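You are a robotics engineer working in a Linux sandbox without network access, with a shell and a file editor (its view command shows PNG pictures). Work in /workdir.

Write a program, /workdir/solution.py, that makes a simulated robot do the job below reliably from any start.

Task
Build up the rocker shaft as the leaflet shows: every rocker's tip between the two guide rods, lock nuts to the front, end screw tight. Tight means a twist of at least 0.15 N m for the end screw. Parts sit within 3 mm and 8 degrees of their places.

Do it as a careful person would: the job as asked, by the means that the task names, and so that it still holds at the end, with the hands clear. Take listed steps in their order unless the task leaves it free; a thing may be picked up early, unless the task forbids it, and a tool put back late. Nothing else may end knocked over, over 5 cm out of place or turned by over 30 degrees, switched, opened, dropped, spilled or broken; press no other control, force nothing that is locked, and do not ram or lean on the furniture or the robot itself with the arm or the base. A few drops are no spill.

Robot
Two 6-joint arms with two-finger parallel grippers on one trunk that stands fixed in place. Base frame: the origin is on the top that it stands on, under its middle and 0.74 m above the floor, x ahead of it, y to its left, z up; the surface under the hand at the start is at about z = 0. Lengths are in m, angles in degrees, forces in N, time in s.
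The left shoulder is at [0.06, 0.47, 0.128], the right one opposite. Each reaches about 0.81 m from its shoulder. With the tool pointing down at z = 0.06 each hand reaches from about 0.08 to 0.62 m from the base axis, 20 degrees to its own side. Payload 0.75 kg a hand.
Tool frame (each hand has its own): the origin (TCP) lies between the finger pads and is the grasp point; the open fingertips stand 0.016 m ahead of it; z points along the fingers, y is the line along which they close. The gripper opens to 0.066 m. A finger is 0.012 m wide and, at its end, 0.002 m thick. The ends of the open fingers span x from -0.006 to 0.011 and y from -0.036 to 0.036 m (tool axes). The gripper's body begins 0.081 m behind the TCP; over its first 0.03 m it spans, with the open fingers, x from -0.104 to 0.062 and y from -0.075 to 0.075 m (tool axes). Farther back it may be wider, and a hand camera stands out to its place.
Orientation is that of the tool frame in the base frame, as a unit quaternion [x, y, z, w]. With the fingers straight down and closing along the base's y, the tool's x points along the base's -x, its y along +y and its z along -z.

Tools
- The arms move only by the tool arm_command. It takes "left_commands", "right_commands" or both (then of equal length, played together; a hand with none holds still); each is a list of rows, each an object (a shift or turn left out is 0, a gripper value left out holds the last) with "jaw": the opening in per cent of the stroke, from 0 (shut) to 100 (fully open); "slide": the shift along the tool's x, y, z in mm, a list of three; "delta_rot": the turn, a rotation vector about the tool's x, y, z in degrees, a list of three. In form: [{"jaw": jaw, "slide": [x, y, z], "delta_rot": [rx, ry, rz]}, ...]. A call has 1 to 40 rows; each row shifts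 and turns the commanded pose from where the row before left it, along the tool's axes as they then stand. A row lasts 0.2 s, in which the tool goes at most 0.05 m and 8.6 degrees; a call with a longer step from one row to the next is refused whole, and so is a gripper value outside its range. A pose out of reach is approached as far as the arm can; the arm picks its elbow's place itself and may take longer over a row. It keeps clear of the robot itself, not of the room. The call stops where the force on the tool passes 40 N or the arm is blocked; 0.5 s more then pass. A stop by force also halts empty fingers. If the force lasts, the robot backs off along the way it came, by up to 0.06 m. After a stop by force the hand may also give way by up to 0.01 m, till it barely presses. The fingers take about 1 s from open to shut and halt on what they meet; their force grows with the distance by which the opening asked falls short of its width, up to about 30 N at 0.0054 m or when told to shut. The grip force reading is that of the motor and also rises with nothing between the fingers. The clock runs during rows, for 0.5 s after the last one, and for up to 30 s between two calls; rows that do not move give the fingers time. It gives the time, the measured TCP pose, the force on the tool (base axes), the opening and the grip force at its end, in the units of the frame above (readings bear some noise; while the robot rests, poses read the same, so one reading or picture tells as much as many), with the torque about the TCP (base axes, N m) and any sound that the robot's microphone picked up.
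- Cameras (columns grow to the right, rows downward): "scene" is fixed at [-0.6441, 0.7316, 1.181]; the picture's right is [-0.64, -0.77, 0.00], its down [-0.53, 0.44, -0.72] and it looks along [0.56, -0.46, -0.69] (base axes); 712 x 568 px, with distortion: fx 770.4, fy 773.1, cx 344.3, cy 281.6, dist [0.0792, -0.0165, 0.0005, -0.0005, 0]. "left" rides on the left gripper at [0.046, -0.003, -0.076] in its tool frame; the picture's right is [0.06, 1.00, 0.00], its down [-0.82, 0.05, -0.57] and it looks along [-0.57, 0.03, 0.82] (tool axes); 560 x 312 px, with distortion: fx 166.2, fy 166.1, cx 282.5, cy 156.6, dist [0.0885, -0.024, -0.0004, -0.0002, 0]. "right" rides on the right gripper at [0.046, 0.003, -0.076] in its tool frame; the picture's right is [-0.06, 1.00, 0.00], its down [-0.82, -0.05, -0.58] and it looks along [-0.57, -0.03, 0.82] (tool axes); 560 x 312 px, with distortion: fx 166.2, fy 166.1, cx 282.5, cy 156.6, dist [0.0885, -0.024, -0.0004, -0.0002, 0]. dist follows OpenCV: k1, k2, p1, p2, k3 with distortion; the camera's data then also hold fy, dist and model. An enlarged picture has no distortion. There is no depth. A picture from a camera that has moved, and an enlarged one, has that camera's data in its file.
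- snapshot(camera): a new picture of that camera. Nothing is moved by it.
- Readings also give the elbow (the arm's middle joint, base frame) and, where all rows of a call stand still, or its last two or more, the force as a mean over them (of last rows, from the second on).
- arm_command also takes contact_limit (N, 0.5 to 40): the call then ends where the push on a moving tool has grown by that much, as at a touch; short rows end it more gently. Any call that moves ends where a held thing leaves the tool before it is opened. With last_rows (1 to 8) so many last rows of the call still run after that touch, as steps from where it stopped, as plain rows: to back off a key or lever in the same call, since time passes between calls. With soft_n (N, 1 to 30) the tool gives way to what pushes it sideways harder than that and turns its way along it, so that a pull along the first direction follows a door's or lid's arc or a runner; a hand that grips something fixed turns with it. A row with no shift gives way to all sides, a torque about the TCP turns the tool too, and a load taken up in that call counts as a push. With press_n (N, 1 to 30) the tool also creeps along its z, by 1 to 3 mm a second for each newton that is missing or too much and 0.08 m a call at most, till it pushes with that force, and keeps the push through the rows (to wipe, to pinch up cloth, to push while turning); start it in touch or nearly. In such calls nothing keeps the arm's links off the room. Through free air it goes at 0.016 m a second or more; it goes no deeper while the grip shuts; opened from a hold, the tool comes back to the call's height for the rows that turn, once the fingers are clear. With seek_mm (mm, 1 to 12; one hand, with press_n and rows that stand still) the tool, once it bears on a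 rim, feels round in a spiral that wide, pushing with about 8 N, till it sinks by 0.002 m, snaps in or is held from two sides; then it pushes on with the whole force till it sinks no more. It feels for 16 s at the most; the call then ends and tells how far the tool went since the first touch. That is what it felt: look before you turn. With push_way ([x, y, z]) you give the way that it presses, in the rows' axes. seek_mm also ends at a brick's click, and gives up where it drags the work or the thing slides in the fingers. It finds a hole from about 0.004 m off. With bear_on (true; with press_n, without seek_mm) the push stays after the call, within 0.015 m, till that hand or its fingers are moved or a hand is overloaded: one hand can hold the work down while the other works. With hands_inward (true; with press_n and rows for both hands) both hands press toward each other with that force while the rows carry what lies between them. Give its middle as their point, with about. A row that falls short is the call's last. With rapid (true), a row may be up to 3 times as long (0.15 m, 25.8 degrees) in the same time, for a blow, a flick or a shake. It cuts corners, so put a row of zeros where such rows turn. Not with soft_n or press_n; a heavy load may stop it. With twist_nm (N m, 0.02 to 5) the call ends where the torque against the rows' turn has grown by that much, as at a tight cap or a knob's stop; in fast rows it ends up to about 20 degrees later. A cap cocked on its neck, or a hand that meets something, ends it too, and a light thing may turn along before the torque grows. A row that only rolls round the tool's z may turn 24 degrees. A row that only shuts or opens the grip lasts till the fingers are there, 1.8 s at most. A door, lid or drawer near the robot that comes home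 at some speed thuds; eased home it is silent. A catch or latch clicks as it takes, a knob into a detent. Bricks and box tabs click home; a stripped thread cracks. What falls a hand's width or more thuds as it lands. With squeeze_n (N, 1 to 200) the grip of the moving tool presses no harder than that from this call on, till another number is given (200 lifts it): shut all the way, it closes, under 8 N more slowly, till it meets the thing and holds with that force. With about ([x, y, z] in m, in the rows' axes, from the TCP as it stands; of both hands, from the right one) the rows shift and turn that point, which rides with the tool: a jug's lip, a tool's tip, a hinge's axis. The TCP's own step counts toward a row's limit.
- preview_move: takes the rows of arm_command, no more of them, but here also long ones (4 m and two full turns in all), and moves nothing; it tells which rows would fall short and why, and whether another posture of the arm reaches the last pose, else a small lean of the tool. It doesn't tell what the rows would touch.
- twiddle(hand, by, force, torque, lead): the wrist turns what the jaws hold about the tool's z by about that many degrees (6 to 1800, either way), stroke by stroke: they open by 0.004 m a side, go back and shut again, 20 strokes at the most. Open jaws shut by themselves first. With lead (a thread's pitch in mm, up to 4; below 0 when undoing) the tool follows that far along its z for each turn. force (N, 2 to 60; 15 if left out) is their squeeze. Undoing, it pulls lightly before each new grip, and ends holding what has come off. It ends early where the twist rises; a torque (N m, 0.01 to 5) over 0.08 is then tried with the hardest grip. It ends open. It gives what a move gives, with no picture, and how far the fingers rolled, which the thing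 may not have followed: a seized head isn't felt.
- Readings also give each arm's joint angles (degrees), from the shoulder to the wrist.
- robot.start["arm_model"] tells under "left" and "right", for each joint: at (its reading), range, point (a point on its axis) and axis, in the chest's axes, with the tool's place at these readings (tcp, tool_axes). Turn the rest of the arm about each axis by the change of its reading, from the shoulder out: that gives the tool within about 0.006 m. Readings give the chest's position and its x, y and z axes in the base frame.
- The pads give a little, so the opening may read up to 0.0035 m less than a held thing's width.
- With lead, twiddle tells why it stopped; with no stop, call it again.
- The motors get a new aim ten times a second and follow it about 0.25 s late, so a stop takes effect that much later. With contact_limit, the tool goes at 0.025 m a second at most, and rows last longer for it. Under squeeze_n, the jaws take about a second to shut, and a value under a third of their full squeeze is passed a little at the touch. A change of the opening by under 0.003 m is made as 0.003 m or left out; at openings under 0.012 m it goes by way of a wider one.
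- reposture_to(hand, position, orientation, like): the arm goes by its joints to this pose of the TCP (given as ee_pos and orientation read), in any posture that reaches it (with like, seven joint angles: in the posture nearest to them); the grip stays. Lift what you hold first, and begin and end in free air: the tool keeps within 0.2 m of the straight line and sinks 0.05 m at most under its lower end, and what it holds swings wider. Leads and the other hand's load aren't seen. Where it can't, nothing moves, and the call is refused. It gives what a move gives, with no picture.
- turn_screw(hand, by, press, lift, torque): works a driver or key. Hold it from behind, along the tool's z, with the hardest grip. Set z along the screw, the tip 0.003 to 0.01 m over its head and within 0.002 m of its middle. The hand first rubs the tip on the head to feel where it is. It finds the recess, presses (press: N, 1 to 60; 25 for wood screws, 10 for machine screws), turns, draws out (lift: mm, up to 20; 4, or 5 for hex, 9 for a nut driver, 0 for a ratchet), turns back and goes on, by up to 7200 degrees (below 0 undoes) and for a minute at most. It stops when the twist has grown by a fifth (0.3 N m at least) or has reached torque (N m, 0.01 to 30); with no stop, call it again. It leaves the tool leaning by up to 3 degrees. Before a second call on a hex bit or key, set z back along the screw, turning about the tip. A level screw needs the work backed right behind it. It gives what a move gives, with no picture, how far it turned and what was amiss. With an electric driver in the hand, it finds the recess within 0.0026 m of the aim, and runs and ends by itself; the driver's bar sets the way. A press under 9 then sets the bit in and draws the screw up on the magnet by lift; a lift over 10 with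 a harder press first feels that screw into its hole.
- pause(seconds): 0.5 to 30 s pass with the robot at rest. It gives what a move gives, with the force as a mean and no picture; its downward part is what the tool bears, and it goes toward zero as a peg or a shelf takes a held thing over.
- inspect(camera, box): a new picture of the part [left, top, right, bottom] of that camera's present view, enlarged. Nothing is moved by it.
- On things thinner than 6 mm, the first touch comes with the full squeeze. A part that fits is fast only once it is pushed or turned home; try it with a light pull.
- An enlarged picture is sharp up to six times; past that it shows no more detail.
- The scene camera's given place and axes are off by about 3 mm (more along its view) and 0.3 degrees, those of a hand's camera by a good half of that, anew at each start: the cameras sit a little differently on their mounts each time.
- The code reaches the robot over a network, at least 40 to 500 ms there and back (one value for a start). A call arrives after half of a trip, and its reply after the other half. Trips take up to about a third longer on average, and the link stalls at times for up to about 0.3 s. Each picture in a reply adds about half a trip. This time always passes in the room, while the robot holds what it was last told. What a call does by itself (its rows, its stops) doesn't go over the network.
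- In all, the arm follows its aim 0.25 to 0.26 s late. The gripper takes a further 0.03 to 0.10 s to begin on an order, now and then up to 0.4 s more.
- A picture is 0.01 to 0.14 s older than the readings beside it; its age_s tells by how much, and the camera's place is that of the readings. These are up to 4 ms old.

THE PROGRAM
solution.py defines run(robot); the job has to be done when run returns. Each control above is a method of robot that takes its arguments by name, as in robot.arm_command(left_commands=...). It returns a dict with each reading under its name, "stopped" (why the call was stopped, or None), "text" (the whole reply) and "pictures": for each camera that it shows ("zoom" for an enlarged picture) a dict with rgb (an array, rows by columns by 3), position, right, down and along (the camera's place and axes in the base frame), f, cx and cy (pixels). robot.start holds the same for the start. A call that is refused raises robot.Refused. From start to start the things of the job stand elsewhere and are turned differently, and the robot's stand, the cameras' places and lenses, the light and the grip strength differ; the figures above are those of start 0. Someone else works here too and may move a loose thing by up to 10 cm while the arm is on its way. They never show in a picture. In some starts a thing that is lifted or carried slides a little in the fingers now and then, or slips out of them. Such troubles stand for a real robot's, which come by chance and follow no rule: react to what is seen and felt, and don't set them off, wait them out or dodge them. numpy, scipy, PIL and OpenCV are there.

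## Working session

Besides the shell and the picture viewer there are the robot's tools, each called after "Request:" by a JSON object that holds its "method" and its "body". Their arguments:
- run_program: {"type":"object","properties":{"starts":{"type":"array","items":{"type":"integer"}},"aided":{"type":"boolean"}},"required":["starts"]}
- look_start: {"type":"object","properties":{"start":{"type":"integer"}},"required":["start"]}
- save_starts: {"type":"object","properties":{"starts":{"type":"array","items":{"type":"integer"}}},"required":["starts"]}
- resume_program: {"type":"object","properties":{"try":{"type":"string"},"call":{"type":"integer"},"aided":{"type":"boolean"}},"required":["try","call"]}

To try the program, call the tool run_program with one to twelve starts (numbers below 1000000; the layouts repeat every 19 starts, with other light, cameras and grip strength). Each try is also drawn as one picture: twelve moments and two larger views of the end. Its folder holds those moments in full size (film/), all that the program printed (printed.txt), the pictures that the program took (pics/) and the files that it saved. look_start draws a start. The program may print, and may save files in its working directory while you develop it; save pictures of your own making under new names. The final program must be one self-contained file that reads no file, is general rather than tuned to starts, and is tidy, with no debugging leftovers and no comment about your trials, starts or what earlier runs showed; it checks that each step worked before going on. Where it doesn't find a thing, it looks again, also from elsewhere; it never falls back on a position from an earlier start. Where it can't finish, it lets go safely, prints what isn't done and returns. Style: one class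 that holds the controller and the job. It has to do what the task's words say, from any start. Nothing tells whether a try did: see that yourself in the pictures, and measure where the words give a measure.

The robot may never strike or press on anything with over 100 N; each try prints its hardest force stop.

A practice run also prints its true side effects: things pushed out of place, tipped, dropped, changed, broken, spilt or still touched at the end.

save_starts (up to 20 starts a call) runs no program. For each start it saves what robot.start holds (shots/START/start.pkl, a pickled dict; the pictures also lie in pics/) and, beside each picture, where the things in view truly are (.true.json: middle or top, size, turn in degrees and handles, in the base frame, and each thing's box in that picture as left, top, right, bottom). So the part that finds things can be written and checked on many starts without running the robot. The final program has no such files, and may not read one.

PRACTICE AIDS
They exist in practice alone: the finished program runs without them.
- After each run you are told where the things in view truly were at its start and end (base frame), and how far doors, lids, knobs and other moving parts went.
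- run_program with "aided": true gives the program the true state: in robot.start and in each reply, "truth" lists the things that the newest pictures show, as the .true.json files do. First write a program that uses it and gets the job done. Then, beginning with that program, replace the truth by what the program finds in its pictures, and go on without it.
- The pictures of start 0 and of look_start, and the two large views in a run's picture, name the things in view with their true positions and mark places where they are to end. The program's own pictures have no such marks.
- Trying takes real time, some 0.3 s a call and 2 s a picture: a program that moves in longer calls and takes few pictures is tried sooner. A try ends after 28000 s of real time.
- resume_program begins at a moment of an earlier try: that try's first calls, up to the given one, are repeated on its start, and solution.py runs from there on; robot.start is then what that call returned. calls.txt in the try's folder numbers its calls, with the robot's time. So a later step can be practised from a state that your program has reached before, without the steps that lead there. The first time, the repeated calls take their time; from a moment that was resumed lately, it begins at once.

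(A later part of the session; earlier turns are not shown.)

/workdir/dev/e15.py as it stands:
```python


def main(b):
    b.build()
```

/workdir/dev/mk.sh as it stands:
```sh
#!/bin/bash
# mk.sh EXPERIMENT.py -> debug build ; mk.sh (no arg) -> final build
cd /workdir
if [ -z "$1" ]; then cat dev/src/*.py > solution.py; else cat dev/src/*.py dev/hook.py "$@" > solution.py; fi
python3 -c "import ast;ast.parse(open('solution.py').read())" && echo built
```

```bash
cd /workdir/dev; cat src/b_est.py; cat mock.py
```

```text
class ShaftBuilder:
    """The controller and the job."""

    class Failed(Exception):
        """A step that could not be done."""

    def __init__(self, robot):
        self.robot = robot
        self.reply = robot.start
        self.covariance = np.zeros((0, 0))
        self.bodies = [self.new_body('trunk', (0, 0, 0))]
        self.jig = None
        self.stack = []
        self.lost_at = None
        self.fallen = set()
        self.key_home = None
        self.tight = False
        self.lifts = {}
        self.witness = 'left'
        self.arms = {hand: self.new_arm(hand) for hand in SIDE}

    # What is known: the arms' calibration and the bodies' poses.

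    def new_state(self, sigmas):
        first = len(self.covariance)
        self.covariance = block_diag(self.covariance, np.diag(np.square(sigmas)))
        return np.arange(first, len(self.covariance))

    def new_arm(self, hand):
        p, R = self.read_pose(hand)
        position, axes = self.read_camera(self.robot.start['pictures'][hand])
        q = inverse(hand, p, R)
        return Record(hand=hand, cal=np.zeros(len(ARM_SIGMA)), state=self.new_state(ARM_SIGMA),
                      mount=(R.T @ (position - p), R.T @ axes), lens=self.robot.start['pictures'][hand],
                      command=None, aimed=None, last_seen=q, lag=np.zeros(6), play=np.zeros(6), jaw=STROKE)

    def read_pose(self, hand):
        return (np.array(self.reply[hand + '_ee_pos']) * 1000,
                Rotation.from_quat(self.reply[hand + '_orientation']).as_matrix())

    @staticmethod
    def read_camera(picture):
        axes = np.array([picture['right'], picture['down'], picture['along']]).T
        return np.array(picture['position']) * 1000, Rotation.from_matrix(axes).as_matrix()

    def joints(self, hand):
        """The joint readings, in the finer form that the reading of the pose gives."""
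        if hand not in self.reply:
            q = inverse(hand, *self.read_pose(hand))
            read = np.delete(self.reply[hand + '_joint angles'], 2)
            self.reply[hand] = q if q is not None and np.abs(q - read).max() < 1 else read
        return self.reply[hand]

    def opening(self, hand):
        return self.reply[hand + '_gripper_width'] * 1000

    def tool(self, hand, q=None, cal=None):
        """Where the tool truly is at these joint readings."""
        q = self.joints(hand) if q is None else q
        cal = self.arms[hand].cal if cal is None else cal
        p, R, _ = forward(hand, q + cal[OFFSET] + cal[WOBBLE])
        return p + cal[BASE], R

    def camera(self, hand, q=None, cal=None):
        cal = self.arms[hand].cal if cal is None else cal
        p, R = self.tool(hand, q, cal)
        position, axes = self.arms[hand].mount
        return p + R @ (position + cal[MOUNT_SHIFT]), R @ from_rotvec(cal[MOUNT_TURN]) @ axes

    def reach(self, hand, p, R, spare=0.):
        """Joint readings that truly put the tool there, or None if the arm can't."""
        cal = self.arms[hand].cal
        q = inverse(hand, p - cal[BASE], R)
        if q is None:
            return None
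        q = wrap(q - cal[OFFSET] - cal[WOBBLE])
        return q if (q > JOINT_MIN + spare).all() and (q < JOINT_MAX - spare).all() else None

    def pose(self, body):
        """A body's pose is kept in the base frame, or in the frame of the tool that holds it."""
        if body.hand is None:
            return body.p, body.R
        p, R = self.tool(body.hand)
        return p + R @ body.p, R @ body.R

    @staticmethod
    def new_body(kind, p, yaw=0., lies=None):
        """A body that stands, or lies in one of the LYING ways. One that is upside down stands, but is toppled."""
        R = turn(2, yaw) @ lies.R if lies else turn(2, yaw)
        return Record(kind=kind, form=SHAPES[kind], p=np.array(p, float), R=R, lies=lies, toppled=bool(lies),
                      hand=None, state=None, mounted=False, spurned=[])

    def limbs(self, hand):
        """A hand as bodies that stand in the way: two fingers, then the palm."""
        fingers = [Record(form=SHAPES['finger'], p=np.array([0, sign * self.opening(hand) / 2, 0]),
                          R=np.diag([1., sign, 1.]), hand=hand) for sign in (1, -1)]
        return fingers + [Record(form=SHAPES['palm'], p=np.zeros(3), R=np.eye(3), hand=hand)]

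    def doubt(self, body, sigmas, axes=np.eye(3)):
        """Forgets how well a body was known; sigmas are shifts and turns about the given axes."""
        if body.state is None:
            body.state = self.new_state(np.zeros(6))
        self.covariance[body.state] = self.covariance[:, body.state] = 0
        frame = block_diag(axes, axes)
        self.covariance[np.ix_(body.state, body.state)] = frame @ np.diag(np.square(sigmas)) @ frame.T

    def keep(self, body, shift=20.):
        """Takes a body that stands on the table into the model."""
        self.doubt(body, [shift, shift] + ON_TABLE[2:])
        self.bodies.append(body)

    def correct(self, change):
        for arm in self.arms.values():
            arm.cal += change[arm.state]
        for body in self.bodies:
            if body.state is not None:
                body.p = body.p + change[body.state[:3]]
                body.R = from_rotvec(change[body.state[3:]]) @ body.R

    def remember(self):
        return (self.covariance.copy(), [(arm, arm.cal.copy()) for arm in self.arms.values()],
                [(body, body.p, body.R) for body in self.bodies])

    def go_back_to(self, memory):
        covariance, arms, bodies = memory
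        self.covariance, self.bodies = covariance.copy(), [body for body, _, _ in bodies]
        for arm, cal in arms:
            arm.cal = cal.copy()
        for body, p, R in bodies:
            body.p, body.R = p, R

    def forget(self, body):
        self.bodies = [other for other in self.bodies if other is not body]

    def loose(self, *kinds):
        """The parts that lie on the table, all or of the given kinds."""
        return [body for body in self.bodies
                if body.kind in (kinds or ORDER) and body.hand is None and not body.mounted]

    def the(self, kind):
        return next((body for body in self.bodies if body.kind == kind), None)

    def held(self, hand):
        return next((body for body in self.bodies if body.hand == hand), None)

    def knows(self, body):
        return any(body is other for other in self.bodies)

    def age_wobble(self, arm, q):
        """The part of the error that belongs to one posture fades as the arm leaves it."""
        travel = np.linalg.norm(q - arm.last_seen)
        if travel > 0.3:
            kept, state = 0.95 * np.exp(-travel / 25), arm.state[WOBBLE]
            arm.cal[WOBBLE] *= kept
            self.covariance[state] *= kept
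            self.covariance[:, state] *= kept
            self.covariance[state, state] += (1 - kept ** 2) * WOBBLE_SIGMA ** 2
            arm.last_seen = q

    def twists(self, frame, hand):
        """How the tool's or the camera's frame moves with each number of the arm's calibration."""
        arm = self.arms[hand]
        p, R = frame(hand)
        result = np.zeros((6, len(self.covariance)))
        for k, step in zip(arm.state, np.eye(len(arm.cal)) * 1e-3):
            moved, turned = frame(hand, cal=arm.cal + step)
            spin = (turned @ R.T)[[2, 0, 1], [1, 2, 0]] / 1e-3
            result[:, k] = np.r_[(moved - p) / 1e-3 - np.cross(spin, p), spin]
        return result

    def body_twists(self, body):
        """How a body moves with each number of the model."""
        motion, axes = np.zeros((6, len(self.covariance))), np.eye(3)
        if body.hand:
            motion, axes = self.twists(self.tool, body.hand), self.tool(body.hand)[1]
        if body.state is not None:
            p, spins = self.pose(body)[0], np.radians(axes)
            motion[:, body.state] += np.block([[axes, np.cross(p, spins.T).T], [np.zeros((3, 3)), spins]])
        return motion

    def allow_slip(self, body):
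        """A held body may have shifted a little, and swung about the fingertips."""
        slip = np.eye(6)
        slip[:3, 3:] = np.radians(np.cross(np.eye(3), body.p - FINGERTIP).T)
        self.covariance[np.ix_(body.state, body.state)] += slip * np.square(SLIP) @ slip.T

    def touches(self, body, point, seat, height):
        """Corrects the model by a touch: this point of a held body is as high as the seat's top."""
        motion = self.body_twists(body) - self.body_twists(seat)
        rate = motion[2] + np.cross(motion[3:].T, point)[:, 2]
        spread = self.covariance @ rate
        gain = spread / (rate @ spread + 0.2 ** 2)
        self.correct(gain * (height - point[2]))
        self.covariance -= np.outer(gain, spread)

    # Seeing.

    def photograph(self, hand, box):
        picture = self.robot.inspect(camera=hand, box=[int(round(v)) for v in box])['pictures']['zoom']
        return self.new_view(hand, picture)

    def look_at(self, hand, point, radius):
        """An enlarged picture of what lies within the radius of a point."""
        lens = self.arms[hand].lens
        eye, axes = self.camera(hand)
        local = (point - eye) @ axes
        local[2] = max(local[2], 0.3 * np.linalg.norm(local))
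        matrix = np.array([[lens['f'], 0, lens['cx']], [0, lens.get('fy', lens['f']), lens['cy']], [0, 0, 1]])
        middle = cv2.projectPoints(local[None], np.zeros(3), np.zeros(3), matrix, np.array(lens['dist']))[0].ravel()
        size = np.array(lens['rgb'].shape[1::-1])
        half = size * np.clip(lens['f'] * radius * np.linalg.norm(local) / local[2] ** 2 / size[1], 1 / 12, 1 / 2)
        middle = np.clip(middle, half, size - half)
        return self.photograph(hand, np.r_[middle - half, middle + half])

    def new_view(self, hand, picture):
        for arm in self.arms.values():
            self.age_wobble(arm, self.joints(arm.hand))
        rgb = picture['rgb'].astype(np.float32)
        image = np.sqrt(rgb + 8) * 11 / np.sqrt(np.clip(np.median(rgb), 70, 200) + 8)
        return Record(hand=hand, limbs=self.limbs(hand)[:2] + self.limbs(OTHER[hand]), rgb=rgb, image=image, fields={},
                      smooth=cv2.GaussianBlur(image, (0, 0), 0.9), focal=picture['f'],
                      centre=np.array([picture['cx'], picture['cy']]), size=np.array(rgb.shape[1::-1]))

    def project(self, view, points):
        eye, axes = self.camera(view.hand)
        local = (points - eye) @ axes
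        return view.centre + view.focal * local[..., :2] / np.maximum(local[..., 2:], 1)

    def on_level(self, view, pixels, z):
        """The points at height z that these pixels show."""
        eye, axes = self.camera(view.hand)
        flat = (np.array(pixels, float) - view.centre) / view.focal
        rays = np.concatenate([flat, np.ones_like(flat[..., :1])], -1) @ axes.T
        return eye + rays * (z - eye[2]) / np.minimum(rays[..., 2:], -0.2)

    def behind(self, view, points, body, margin):
        p, R = self.pose(body)
        local = (np.vstack([self.camera(view.hand)[0], points]) - p) @ R
        return np.any([blocks_view(solid, local[0], local[1:], margin) for solid in body.form.solids], 0)

    def behind_hands(self, view, points, margin=1.5):
        return np.any([self.behind(view, points, limb, margin) for limb in view.limbs], 0)

    def visible(self, view, points, owner=None):
        pixels = self.project(view, points)
        seen = ((pixels > 3) & (pixels < view.size - 4)).all(1)
        if not seen.any():
            return seen
        seen &= ~self.behind_hands(view, points)
        for body in self.bodies:
            if body is not owner and not (owner and body.kind == owner.kind == 'jig'):
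                seen &= ~self.behind(view, points, body, 0.2)
        return seen & ~self.behind(view, points, owner, -0.45) if owner else seen

    def edges(self, view, body, fine=False, spacing=5., heights=(-np.inf, np.inf)):
        """The edges that a body should show in a picture, about spacing pixels apart."""
        p, R = self.pose(body)
        eye, axes = self.camera(view.hand)
        pixel = max((p + R[:, 2] * min(body.form.height, heights[1]) - eye) @ axes[:, 2], 20) / view.focal
        points, tangents, loops = shape_edges(body.form, (eye - p) @ R, spacing / view.focal, fine and pixel < 0.24)
        wanted = (points[:, 2] > heights[0]) & (points[:, 2] < heights[1])
        seen = wanted & self.visible(view, p + points @ R.T, body)
        if body.hand and 0 < seen.sum() < 24 and spacing > 3:
            return self.edges(view, body, fine, spacing / 2, heights)
        local, points, tangents = points[seen], p + points[seen] @ R.T, tangents[seen] @ R.T
        pixels = self.project(view, points)
        normals = (self.project(view, points + 0.01 * tangents) - pixels)[:, ::-1] * [-1, 1]
        normals /= np.linalg.norm(normals, axis=1, keepdims=True) + 1e-12
        return Record(local=local, points=points, pixels=pixels, normals=normals, loops=loops[seen],
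                      share=seen.sum() / max(wanted.sum(), 1), pixel=pixel)

    def match(self, view, edges, radius, angles=(0,), scales=(1,)):
        """Slides edges over the picture, up to radius pixels; gives the best score and place."""
        if len(edges.pixels) < 8:
            return 0., edges.pixels
        blur = int(np.clip(round(0.55 / edges.pixel), 1, 4))
        if blur not in view.fields:
            view.fields[blur] = edge_field(view.image, blur)
        steps = np.arange(-(radius // blur), radius // blur + 1) * blur * 1.
        shifts = np.stack(np.meshgrid(steps, steps), -1).reshape(-1, 1, 2)
        shifts = shifts[np.linalg.norm(shifts[:, 0], axis=1) <= radius + 0.5]
        middle, best = edges.pixels.mean(0), (-1., None)
        for angle, scale in product(angles, scales):
            spin = turn(2, angle)[:2, :2].T
            pixels = middle + (edges.pixels - middle) @ spin * scale
            scores = np.concatenate([edge_strength(view.fields[blur], pixels + some, edges.normals @ spin).mean(1)
                                     for some in np.array_split(shifts, len(shifts) // 8000 + 1)])
            if scores.max() > best[0]:
                best = scores.max(), pixels + shifts[scores.argmax(), 0]
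        return best

    def fit(self, view, bodies, matched=(), reach=4.):
        """Corrects the whole model from the edges of these bodies (iterated Kalman update).

        matched: (body, edges, pixels) that match gave; the fit sets out from those.
        Gives the change of the arm's calibration, in standard deviations.
        """
        size = len(self.covariance)
        change = np.zeros(size)
        for stage in [None] * (3 if matched else 0) + [reach, reach, reach * 0.6, 2., 1.5, 1.5]:
            camera_twists = self.twists(self.camera, view.hand)
            information, pull = np.zeros((size, size)), np.zeros(size)
            for body, edges, offsets, weights in self.observe(view, bodies, matched, stage):
                normal, gradient = self.edge_equations(view, edges, offsets, weights)
                motion = self.body_twists(body) - camera_twists
                information += motion.T @ normal @ motion
                pull += motion.T @ (gradient + normal @ motion @ change)
            gain = self.covariance @ np.linalg.inv(np.eye(size) + information @ self.covariance)
            self.correct(gain @ pull - change)
            change = gain @ pull
        state = self.arms[view.hand].state[:WOBBLE.start]
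        surprise = np.sqrt(change[state] @ np.linalg.solve(self.covariance[np.ix_(state, state)], change[state]))
        self.covariance = (gain + gain.T) / 2
        return surprise

    def observe(self, view, bodies, matched, reach):
        if reach is None:
            for body, edges, pixels in matched:
                p, R = self.pose(body)
                edges.points = p + edges.local @ R.T
                offsets = ((pixels - self.project(view, edges.points)) * edges.normals).sum(1)
                yield body, edges, offsets, np.ones(len(offsets))
            return
        for body in bodies:
            edges = self.edges(view, body, fine=reach <= 2)
            if len(edges.points) >= 8:
                offsets, weights = measure_edges(view.smooth, edges.pixels, edges.normals, max(reach, 1.5))
                yield body, edges, offsets, weights / (1 + (offsets / (0.5 * reach)) ** 2)

    def edge_equations(self, view, edges, offsets, weights):
        """Normal equations for a body's twist, allowing for a small bias in each loop of edges."""
        eye, axes = self.camera(view.hand)
        local = (edges.points - eye) @ axes
        depthwise = -(edges.normals * local[:, :2]).sum(1) / local[:, 2]
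        rate = view.focal / local[:, 2:] * np.c_[edges.normals, depthwise] @ axes.T
        loops = edges.loops[:, None] == np.unique(edges.loops)
        biases = np.c_[loops, loops * edges.normals[:, :1], loops * edges.normals[:, 1:]]
        sigmas = np.repeat([0.4 + 0.12 / edges.pixel, 0.25 + 0.03 / edges.pixel], [loops.shape[1], 2 * loops.shape[1]])
        design = np.c_[rate, np.cross(edges.points, rate), biases]
        normal, gradient = design.T * weights @ design, design.T @ (weights * offsets)
        share = normal[:6, 6:] @ np.linalg.inv(normal[6:, 6:] + np.diag(sigmas ** -2.))
        return normal[:6, :6] - share @ normal[6:, :6], gradient[:6] - share @ gradient[6:]

    def agreement(self, view, body):
        """The share of a body's edges that are found where the model has them."""
        edges = self.edges(view, body)
        if len(edges.points) < 8:
            return 0.
        slack = 1 + 0.35 / edges.pixel
        offsets, weights = measure_edges(view.smooth, edges.pixels, edges.normals, 2 * slack)
        return np.mean((np.abs(offsets) < slack) & (weights > 0.2))

# kinematic dry run of the whole job with perfect sight: mock.py LAYOUTS...
from t25 import *
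import off,copy
off.SAG[:]=0;off.PLAY[:]=0;off.PLAY_BY_LOAD[:]=0
class Refused(Exception): pass
class Rob:
    Refused=Refused
    def __init__(s,start):
        s.start=start;s.r={k:v for k,v in start.items() if k!='pictures'};s.t=0;s.n=0;s.pics=0;s.cmd={};s.rolls=0
    def out(s):
        s.n+=1;s.t+=0.8;s.r['time_s']=s.t;return {**s.r,'stopped':None,'text':''}
    def put(s,hand,p,R):
        s.cmd[hand]=p,R;q=inverse(hand,p,R)
        if q is None or q[0]>77.5 or abs(q[5])>175 or q[4]>126: print('   !!reach',hand,q)
        s.r[hand+'_ee_pos']=p/1000;s.r[hand+'_orientation']=Rotation.from_matrix(R).as_quat();s.r[hand+'_joint angles']=np.insert(q,2,0)
    def reposture_to(s,hand,position,orientation,like):
        s.put(hand,np.array(position)*1000,Rotation.from_quat(orientation).as_matrix());return s.out()
    def arm_command(s,squeeze_n=None,**kw):
        (k,rows),=kw.items();hand=k.split('_')[0]
        for row in rows:
            s.t+=0.2
            if 'jaw' in row:
                s.t+=0.8;w=row['jaw']*.66
                if w==0: w=s.b.width
                s.r[hand+'_gripper_width']=w/1000;continue
            assert np.linalg.norm(row['slide'])<=50 and (np.linalg.norm(row['delta_rot'])<=8.6 or np.linalg.norm(row['delta_rot'][:2])<.1),row
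            p,R=s.cmd[hand];s.put(hand,p+R@row['slide'],R@from_rotvec(np.array(row['delta_rot'])))
        return s.out()
class Mock(ShaftBuilder):
    width=13
    def get_bearings(s):
        for hand in SIDE:
            s.take_turn(hand);s.travel(hand,s.pose_above(hand,s.jig.p+420*UP))
        s.survey(220)
    def photograph(s,hand,box): s.robot.pics+=1;s.robot.t+=.4;return None
    def track(s,view,bodies=None): return list(bodies or []),[]
    def update(s,view): pass
    def agreement(s,view,body): return 1.
    def lose(s,x): pass
    def rake(s,x): p=x.p.copy();super().rake(x);print('   raked',x.kind,p,x.p,'key'*bool(s.the('key').hand))
    def pick(s,plan):
        s.width=plan.grip.width
        if plan.cost>14: print('   pick',plan.part.kind,plan.part.p[:2].round(),round(plan.cost),plan.grip.width)
        super().pick(plan)
    def put_down(s,x): p=x.came_from.p;super().put_down(x);print('   staged',x.kind,p[:2].round(),x.p[:2].round())
    def gauge_screw(s,screw,hand):
        screw.R=turn(2,(CAP_TOP-screw.p[2])/1.25*-360+s.phase);s.width=13
    def find_standing_key(s,key,hand): pass
    def twist(s,hand): s.robot.rolls+=1;return 0.14 if s.robot.rolls<s.nroll else 0.7
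    def recover(s):
        print('   MISHAP',s.step,sys.exc_info()[1],[f.name for f in traceback.extract_tb(sys.exc_info()[2])][1:]);super().recover()
    def persist(s,step,*a):
        s.step=(step.__name__,a,len(s.stack));t=s.robot.t;c=time.process_time();super().persist(step,*a);s.times.append((step.__name__,s.robot.t-t,time.process_time()-c))
for a in sys.argv[1:]:
    i=int(a);b0=setup(i);rob=Rob(b0.robot.start);b=Mock(rob);rob.b=b;b.times=[]
    rng=np.random.default_rng(i+int(time.time()));b.phase=rng.uniform(0,60);b.nroll=rng.integers(15,45)
    b.bodies,b.jig,b.key_home=b0.bodies,b0.jig,b0.key_home
    for x in b.bodies[2:]: b.doubt(x,ON_TABLE)
    for kind in b.missing():
        while kind in b.missing(): b.keep(b.new_body(kind,(330+60*len(b.missing()),200*b.jig.R[0,0],0),yaw_of(b.jig.R)-90));print('   added',kind)
    print('==',i,flush=True)
    try: b.build()
    except Exception: traceback.print_exc(file=sys.stdout)
    T={}
    for n,t,c in b.times: T[n]=T.get(n,0)+np.array([t,c])
    print('   t %.0f calls %d pics %d'%(rob.t,rob.n,rob.pics),' '.join(f'{n}:{t[0]:.0f}/{t[1]:.0f}' for n,t in T.items()),flush=True)
```

```bash
cd /workdir/dev; sed -i 's/    def find_standing_key(s,key,hand): pass/&\n    def follow_slip(s,*a): pass/' mock.py; timeout 500 python3 mock.py 10 13 16 2>&1 | tail -20; ./mk.sh dev/e15.py; cat hook.py | head -120
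```

```text
== 10
   staged exhaust [170. 356.] [270. 225.]
   staged pedestal [ 121. -131.] [ 295. -100.]
The rocker shaft is built up and its end screw is tight.
   t 1195 calls 489 pics 179 get_bearings:49/1 mount:746/14 check_seat:6/0 set_screw:41/1 run_screw_down:131/0 set_key:46/1 tighten:107/1 put_key_back:63/1 clear_hands:6/0
   added collar
== 13
   staged exhaust [ 139. -307.] [ 295. -175.]
   staged exhaust [  47. -303.] [ 295. -175.]
   raked pedestal [-80.75  79.91   0.  ] [ 31.83 144.91   0.  ] key
   staged pedestal [ 32. 145.] [295. 175.]
The rocker shaft is built up and its end screw is tight.
   t 1290 calls 519 pics 203 get_bearings:53/1 mount:873/17 check_seat:6/0 set_screw:39/1 run_screw_down:137/0 set_key:51/1 tighten:52/0 put_key_back:69/1 clear_hands:10/0
== 16
The rocker shaft is built up and its end screw is tight.
   t 1089 calls 441 pics 166 get_bearings:52/1 mount:708/16 check_seat:6/0 set_screw:40/1 run_screw_down:131/0 set_key:44/1 tighten:47/0 put_key_back:54/1 clear_hands:6/0
built


# ---- debug build only ----
import pickle, sys, time, traceback, zlib, base64
np.set_printoptions(suppress=True, linewidth=220, precision=2)


class Counter:
    def __init__(s, robot):
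        s._robot = robot; s.start = robot.start; s.Refused = robot.Refused; s.n = 0; s.truth = robot.start.get('truth'); s.calls = []; s.moves = []; s.zooms = 0
    def __getattr__(s, name):
        def call(**kw):
            r = getattr(s._robot, name)(**kw); s.n += 1; s.zooms += name == 'inspect'
            s.calls.append((s.n, name, kw, {k: v for k, v in r.items() if k not in ('pictures', 'truth')}))
            if r.get('truth'): s.truth = r['truth']
            extra = [l for l in r['text'].split('\n') if l.strip() and not l.startswith(('left_', 'right_', 'chest', 'time_s', 'left joints', 'right joints'))]
            if name not in ('inspect', 'snapshot') and (r.get('stopped') or extra) and s.loud: print(f'   [{s.n} {name}]', r.get('stopped') or '', ' | '.join(extra)[:400])
            return r
        return call
    loud = True


class Debug(ShaftBuilder):
    def __init__(s, robot):
        super().__init__(Counter(robot)); s.shots = []; s.views = []; s.states = {}
    def log(s, *a):
        print(f"[{s.robot.n} t={s.reply['time_s']:.0f} v{len(s.views)}]", *a)
    def dump(s):
        d = {k: v for k, v in s.__dict__.items() if k not in ('robot', 'shots', 'views', 'states')}
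        d['reply'] = {k: v for k, v in s.reply.items() if k not in ('pictures', 'truth')}
        class P(pickle.Pickler):
            def persistent_id(_, o):
                for k, f in SHAPES.items():
                    if o is f: return k
                if isinstance(o, np.ndarray) and o.ndim == 3 and o.dtype == np.uint8: return 'rgb'
        import io; f = io.BytesIO(); P(f).dump(d); return zlib.compress(f.getvalue())
    def load(s, blob):
        import io
        class U(pickle.Unpickler):
            def persistent_load(_, k): return np.zeros((312, 560, 3), np.uint8) if k == 'rgb' else SHAPES[k]
        s.__dict__.update(U(io.BytesIO(zlib.decompress(blob))).load()); s.__dict__.setdefault('fallen', set()); s.__dict__.setdefault('tight', False)
        for x in s.bodies: x.__dict__.setdefault('lies', None); x.__dict__.setdefault('toppled', False)
    def mark(s, tag=''):
        s.states[s.robot.n] = s.dump(); s.log('MARK', tag)
    def new_view(s, hand, picture):
        f = sys._getframe(1); names = []
        while f and len(names) < 2:
            if f.f_code.co_name not in ('photograph', 'look_at', 'new_view'): names.append(f.f_code.co_name)
            f = f.f_back
        blob = s.dump(); name = 'states%d.bin' % (len(s.shots) // 100)
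        with open(name, 'ab') as f: at = f.tell(); f.write(blob)
        s.shots.append(dict(n=s.robot.n, hand=hand, blob=(name, at, len(blob)), where='<'.join(names), truth=s.robot.truth,
                            picture={**picture, 'rgb': None}, zoom=s.robot.zooms - 1))
        v = super().new_view(hand, picture); s.views.append(None); return v
    def stat(s, hand):
        r = s.reply; return f"F={r[hand + '_ft_force']} T={r[hand + '_torque']} w={r[hand + '_gripper_width'] * 1000:.1f} g={r[hand + '_gripper_force']}"
    def err(s, hand, aim): return s.pose_error(hand, aim) / aim.weights
    def settle(s, hand, aim, *a, **k):
        n, e0 = s.robot.n, s.err(hand, aim); super().settle(hand, aim, *a, **k)
        if s.verbose and s.robot.n > n: s.log(' settle', e0, '->', s.err(hand, aim), s.robot.n - n, 'moves')
    def slide(s, hand, aim, *a, **k):
        super().slide(hand, aim, *a, **k)
        if s.verbose: s.log(' slide', aim.p, 'err', s.err(hand, aim), s.stat(hand))
    def set_jaws(s, hand, opening, **k):
        super().set_jaws(hand, opening, **k)
        if s.verbose: s.log(' jaws', opening, s.stat(hand))
    def track(s, view, bodies=None):
        found, gone = super().track(view, bodies)
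        if s.verbose and bodies:
            for x in bodies:
                if x.kind != 'jig' and not (x.mounted and x.state is s.jig.state):
                    p, R = s.pose(x)
                    s.log(' track', x.kind, 'GONE' if any(x is g for g in gone) else 'ok' if any(x is g for g in found) else 'unseen', 'p', p, 'axis', np.degrees(R[:2, 2]), 'yaw %.1f' % yaw_of(R), 'agree %.2f' % s.agreement(view, x), 'inhand' * (x.hand is not None), x.p if x.hand else '', 'jig', s.jig.p[:2])
        return found, gone
    def approach(s, plan):
        part = plan.part
        s.log('PICK' if plan.grip.width else 'RAKE %s' % plan.way, part.kind, part.p[:2], 'yaw %.0f' % yaw_of(part.R), plan.hand, 'cost %.1f' % plan.cost, plan.opening, 'lean %.0f head %.0f' % (np.degrees(np.arcsin(plan.grip.R[2, 0])), yaw_of(plan.grip.R)), plan.q)
        return super().approach(plan)
    def persist(s, step, *a):
        s.mark(step.__name__ + ' ' + ' '.join(map(str, a))); return super().persist(step, *a)
    def recover(s):
        s.log('MISHAP', sys.exc_info()[1], [f.name for f in traceback.extract_tb(sys.exc_info()[2])][1:]); return super().recover()
    def lose(s, body):
        s.log('LOSE', body.kind, s.pose(body)[0]); return super().lose(body)
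    def keep(s, body, *a):
        s.log('NEW', body.kind, body.p, round(yaw_of(body.R)), 'LYING %.0f' % np.degrees(np.arccos(body.R[2, 2])) if body.lies else ''); return super().keep(body, *a)
    def upside_down(s, view, part):
        r = super().upside_down(view, part); s.log('FACE', part.kind, 'upside down' if r else r); return r
    def let_go(s, part, opening):
        if part.toppled: s.log('LAND', part.kind, s.pose(part)[0], 'z axis', s.pose(part)[1][:, 2], 'tool lean %.0f' % lean_of(s.tool(part.hand)[1]))
        return super().let_go(part, opening)
    def reach_under(s, lift):
        s.log('LIFT', lift); return super().reach_under(lift)
    def match(s, *a, **k):
        r = super().match(*a, **k); s.score = r[0]; return r
    def roll(s, hand, angle):
        ok = super().roll(hand, angle)
        if abs(angle) == 12: s.log(' roll J6 %.1f twist %.2f w %.1f' % (s.joints(hand)[5], s.twist(hand), s.opening(hand)))
        return ok
    def gauge_screw(s, screw, hand):
        super().gauge_screw(screw, hand); s.log('GAUGE z %.2f yaw %.1f' % (screw.p[2], yaw_of(screw.R) % 60), s.true('end screw'))
    def put_down(s, part):
        s.log('PUT DOWN'); return super().put_down(part)
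    def glide(s, hand, way, *a, **k):
        q0 = s.joints(hand); ok = super().glide(hand, way, *a, **k); q = s.joints(hand)
        s.robot.moves.append((hand, s.arms[hand].command, q, way[-1], (way[-2] if len(way) > 1 else q0), ok, any(x.hand == hand for x in s.bodies), sys._getframe(1).f_code.co_name)); return ok
    def nudge(s, hand, aim, learn=True):
        super().nudge(hand, aim, learn)
        if s.verbose and sys._getframe(1).f_code.co_name != 'settle': s.log(' nudge z %.1f' % (aim.p + aim.R @ aim.point)[2], 'err', s.err(hand, aim), s.stat(hand))
    verbose = True
    def scene(s, name, point, half=60):
        if 'scam' not in s.__dict__: s.scam = {k: v for k, v in (s.robot.start.get('pictures', {}).get('scene') or s.robot.snapshot(camera='scene')['pictures']['scene']).items() if k != 'rgb'}
        c = s.scam; v = np.array([c['right'], c['down'], c['along']]) @ (np.array(point) / 1000 - c['position'])
        u = v[:2] / v[2] * c['f'] + [c['cx'], c['cy']]
        p = s.robot.inspect(camera='scene', box=[int(x) for x in (u[0] - half, u[1] - half * .8, u[0] + half, u[1] + half * .8)])['pictures']['zoom']
        cv2.imwrite(name + '.png', p['rgb'][:, :, ::-1])
    def true(s, *names):
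        return [(t['name'][-5:], (np.array(t['centre']) * 1000).tolist(), t['yaw'], t['tilt']) for t in s.robot.truth or [] if t['name'] in names]
    def save(s):
        s.states[s.robot.n] = s.dump()
```

```bash
cd /workdir/dev; cat src/d_move.py
```

```text
    # Keeping clear.

    def distance(self, points, bodies):
        """A lower bound on each point's distance from these bodies."""
        nearest = np.full(len(points), 100.)
        for body in bodies:
            p, R = self.pose(body)
            local = (points - p) @ R
            for solid in body.form.solids:
                boxed = np.linalg.norm(np.maximum(np.maximum(solid.low - local, local - solid.high), 0), axis=1)
                close = boxed < nearest
                if close.any():
                    planar = (local[close] @ solid.planes[:, :3].T + solid.planes[:, 3]).max(1)
                    apart = np.where(boxed[close] > 0, np.maximum(planar, boxed[close]), planar)
                    nearest[close] = np.minimum(nearest[close], apart)
        return nearest

    def clearance(self, hand, q, opening, ignore=(), beside=False):
        """How much more room than they need the hand, its load and the forearm have at this posture.

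        beside: the other hand stays where it is now.
        """
        p, R = self.tool(hand, q)
        loads = [wire(solid, 12) @ body.R.T + body.p for body in self.bodies
                 if body.hand == hand and all(body is not other for other in ignore) for solid in body.form.solids]
        local = np.concatenate([hand_points(opening), *loads])
        needs = np.interp(local[:, 2], [-81, 0], [7, 2])
        wrist, (read_p, read_R, elbow) = p - R[:, 2] * WRIST_TO_TCP, forward(hand, q)
        links = np.r_[np.linspace(p - R[:, 2] * 130, wrist, 4), np.linspace(wrist, elbow, 10)]
        x, y, z = (read_p + local @ read_R.T - SHOULDER * [1, SIDE[hand], 0]).T
        guarded = np.maximum(np.hypot(x, y) - GUARD_RADIUS, z - GUARD_TOP)
        points, needs = np.r_[p + local @ R.T, links], np.r_[needs, np.full(len(links), 50.)]
        others = [body for body in self.bodies if body.hand != hand and all(body is not other for other in ignore)]
        room = self.distance(points, others + self.limbs(OTHER[hand]) * beside)
        return min((np.minimum(room, points[:, 2]) - needs).min(), guarded.min())

    def steps_between(self, hand, start, goal, shift, angle):
        middle = (start + goal) / 2
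        poses = [forward(hand, q) for q in (start, (start + middle) / 2, middle, (middle + goal) / 2, goal)]
        shares = [max(np.linalg.norm(b[0] - a[0]) / shift, np.linalg.norm(to_rotvec(b[1] @ a[1].T)) / angle)
                  for a, b in zip(poses, poses[1:])]
        return int(np.ceil(4 * max(*shares, 0.01)))

    def route(self, hand, goal, opening):
        """Postures to pass through on a clear way to the goal."""
        start = self.joints(hand)
        ends = [(self.tool(hand, q)[0], self.clearance(hand, q, opening, beside=True) - 1) for q in (start, goal)]
        verdicts = {}

        def clear(a, b, margin):
            key = a.tobytes(), b.tobytes(), margin
            if key not in verdicts:
                postures = np.linspace(a, b, self.steps_between(hand, a, b, 18, 7) + 1)
                verdicts[key] = all(self.clearance(hand, q, opening, beside=True) > min(
                    margin, *(room + 0.15 * np.linalg.norm(self.tool(hand, q)[0] - p) for p, room in ends))
                    for q in postures[np.argsort(np.arange(len(postures)) % 4, kind='stable')])
            return verdicts[key]

        def raised(q):
            p, R = self.tool(hand, q)
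            options = [self.reach(hand, p + rise * UP + shift, R) for rise in (40, 100, 180, 260)
                       for shift in (0, -60 * R[:, 2], np.array([0, 50 * SIDE[hand], 0]))]
            return [q, self.shifted(hand, q, -HOVER * R[:, 2])] + [option for option in options if option is not None]

        def length(way):
            return np.linalg.norm(np.diff(way, axis=0) * [8, 7, 6, 2, 3, 0.7], axis=1).sum()

        random = np.random.default_rng(0)
        high = np.clip((start + goal) / 2 * [1, 0, 0, 1, 0.5, 1] + [0, -10, 80, 0, 45, 0]
                       + random.normal(size=(12, 6)) * [12, 12, 15, 10, 15, 10], JOINT_MIN, JOINT_MAX)
        ways = [[start, a, *via, b, goal] for a, b in product(raised(start), raised(goal))
                for via in [[]] + [[q] for q in high]]
        for margin, way in product((14, 7, 2, 0), sorted(ways, key=length)):
            if all(clear(a, b, margin) for a, b in zip(way, way[1:])):
                return [b for a, b in zip(way, way[1:]) if b is not a]
        raise self.Failed('no clear way for the arm')

    # Moving.

    def rows_for(self, hand, commands):
        """Rows count in steps of 0.1 mm and 0.01 degrees, so each makes up for the rounding before it."""
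        (p, R), rows = self.arms[hand].aimed, []
        for q in commands:
            goal, axes, _ = forward(hand, q)
            slide, spin = ((goal - p) @ R).round(1), to_rotvec(R.T @ axes).round(2)
            rows.append({'slide': slide.tolist(), 'delta_rot': spin.tolist()})
            p, R = p + R @ slide, R @ from_rotvec(spin)
        self.arms[hand].aimed = p, R
        return rows

    def lead(self, hand, q, direction):
        """How far its command is ahead of each joint that moves in that direction."""
        arm, load = self.arms[hand], gravity_load(hand, q)
        return SAG * load + arm.lag + direction * (PLAY + PLAY_BY_LOAD * np.abs(load) + arm.play)

    def anchor(self, hand):
        """Rows go on from the last command, so a command that isn't known is set anew."""
        q = self.joints(hand)
        self.arms[hand].command = q + self.lead(hand, q, 0)
        self.arms[hand].aimed = p, R = forward(hand, self.arms[hand].command)[:2]
        self.reply = self.robot.reposture_to(hand=hand, position=(p / 1000).tolist(), like=np.insert(q, 2, 0).tolist(),
                                             orientation=Rotation.from_matrix(R).as_quat().tolist())

    def send(self, hand, commands):
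        """Plays joint commands, one a row; tells whether they ran to their end."""
        arm = self.arms[hand]
        for first in range(0, len(commands), 40):
            batch = commands[first:first + 40]
            self.reply = self.robot.arm_command(**{hand + '_commands': self.rows_for(hand, batch)})
            arm.command = batch[-1]
            if self.reply['stopped'] or 'out of reach' in self.reply['text']:
                arm.command = None
                return False
        return True

    def glide(self, hand, way, speed=30., learn=True):
        """Moves through these postures at up to speed mm a row, allowing for friction and sag.

        A joint only follows once its command leads it by its dead band, so each leg begins by
        taking that up. Where the joints then come to rest corrects the model of both.
        """
        arm = self.arms[hand]
        if arm.command is None:
            self.anchor(hand)
        q, commands = self.joints(hand), [arm.command]
        for goal in way:
            direction = np.sign(goal - q) * (np.abs(goal - q) > 0.08)
            first, last = (np.where(direction, end + self.lead(hand, end, direction), commands[-1])
                           for end in (q, goal))
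            count = self.steps_between(hand, q, goal, speed, 6)
            shares = np.arange(1, count + 1) / count
            if count > 3:
                shares = np.r_[0.4 / count, shares[:-1], 1 - 0.4 / count, 1]
            commands += [np.minimum(first + (last - first) * share, JOINT_MAX + 0.5) for share in shares]
            q = goal
        done = self.send(hand, commands[1:] + commands[-1:])
        if done and learn:
            short = np.clip(q - self.joints(hand), -0.6, 0.6)
            arm.lag += 0.3 * np.abs(direction) * short
            arm.play += 0.15 * direction * short
        return done

    def travel(self, hand, goal, opening=None):
        if opening is not None and abs(opening - self.arms[hand].jaw) > 1:
            self.set_jaws(hand, opening)
        if goal is None:
            raise self.Failed('a place is out of reach')
        if not self.glide(hand, self.route(hand, goal, self.opening(hand))):
            raise self.Failed('the arm was stopped on its way')

    def pose_error(self, hand, aim, q=None):
        """From the tool's pose to the aim: the shift of the aim's point of the tool and the turn, weighted."""
        p, R = self.tool(hand, q)
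        return np.r_[aim.p + aim.R @ aim.point - p - R @ aim.point, to_rotvec(aim.R @ R.T)] * aim.weights

    def misfit(self, hand, aim):
        return np.linalg.norm(self.pose_error(hand, aim))

    def nudge(self, hand, aim, learn=True):
        """One short move toward an aim. Each joint that moves adds scatter, so only those that pay do."""
        q = self.joints(hand)
        error = self.pose_error(hand, aim, q)
        rates = np.array([error - self.pose_error(hand, aim, q + step) for step in 0.5 * np.eye(6)]).T / 0.5
        options = []
        for chosen in (list(c) for count in range(1, 7) for c in combinations(range(6), count)):
            step = np.zeros(6)
            step[chosen] = np.linalg.lstsq(rates[:, chosen], error, rcond=1e-3)[0]
            step = np.clip(q + step, JOINT_MIN - 0.2, JOINT_MAX + 0.2) - q
            scatter = np.sum((rates * STEP_SCATTER)[:, chosen] ** 2) + 0.01 * step @ step
            options.append((np.sum((error - rates @ step) ** 2) + 0.5 * scatter, step))
        if not self.glide(hand, [q + min(options, key=lambda option: option[0])[1]], 4, learn):
            raise self.Failed('the arm was stopped')

    def settle(self, hand, aim, tolerance, tries=6, learn=True):
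        """Brings the tool to an aim close by."""
        for _ in range(tries):
            if self.misfit(hand, aim) < tolerance:
                break
            self.nudge(hand, aim, learn)

    def slide(self, hand, aim, speed=10., learn=True):
        """Moves the tool to an aim along a straight line."""
        start = self.tool(hand)[0]
        count = int(np.linalg.norm(aim.p - start) / 45) + 1
        way = [self.reach(hand, start + (aim.p - start) * (k + 1) / count, aim.R, -0.8) for k in range(count)]
        if any(q is None for q in way):
            raise self.Failed('a place is out of reach')
        if not self.glide(hand, way, speed, learn):
            raise self.Failed('the arm was stopped')

    def shifted(self, hand, q, by):
        """The posture with the fingertips shifted from where they are at q; at a joint's end the hand leans."""
        p, R = self.tool(hand, q)
        exact, aim = self.reach(hand, p + by, R, -0.8), aim_at(p + by, R, weights=np.repeat([1, 0.3], 3))
        if exact is not None:
            return exact
        return least_squares(lambda angles: self.pose_error(hand, aim, angles), np.clip(q, JOINT_MIN, JOINT_MAX),
                             bounds=(JOINT_MIN, JOINT_MAX)).x

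    def shift(self, hand, by, speed=10.):
        """Moves the fingertips along a straight line; the hand keeps its axes as far as the joints allow."""
        count = int(np.linalg.norm(by) / 45) + 1
        way = [self.shifted(hand, self.joints(hand), by * (k + 1) / count) for k in range(count)]
        if not self.glide(hand, way, speed):
            raise self.Failed('the arm was stopped')

    def roll(self, hand, angle):
        """Turns the last joint alone, which leaves the tool's axis where it is."""
        arm = self.arms[hand]
        if arm.command is None:
            self.anchor(hand)
        goal = arm.command - [0, 0, 0, 0, 0, SIDE[hand] * angle]
        return self.send(hand, [*np.linspace(arm.command, goal, int(abs(angle) / 22) + 2)[1:], goal])

    def set_jaws(self, hand, opening, **options):
        self.arms[hand].jaw = opening = float(np.clip(opening, 0, STROKE))
        self.reply = self.robot.arm_command(**{hand + '_commands': [{'jaw': 100 * opening / STROKE}]}, **options)

    def park(self, hand):
        self.travel(hand, self.reach(hand, np.array([220., SIDE[hand] * 360, 340]), leaning(-SIDE[hand] * 90, 22)))
        self.arms[hand].command = None                      # so that small errors of the rows don't add up

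    def take_turn(self, hand):
        """Gets the other arm out of this one's way."""
        other = OTHER[hand]
        p = self.tool(other)[0]
        if p[1] * SIDE[other] < 320 or p[2] < 300:
            self.park(other)
```

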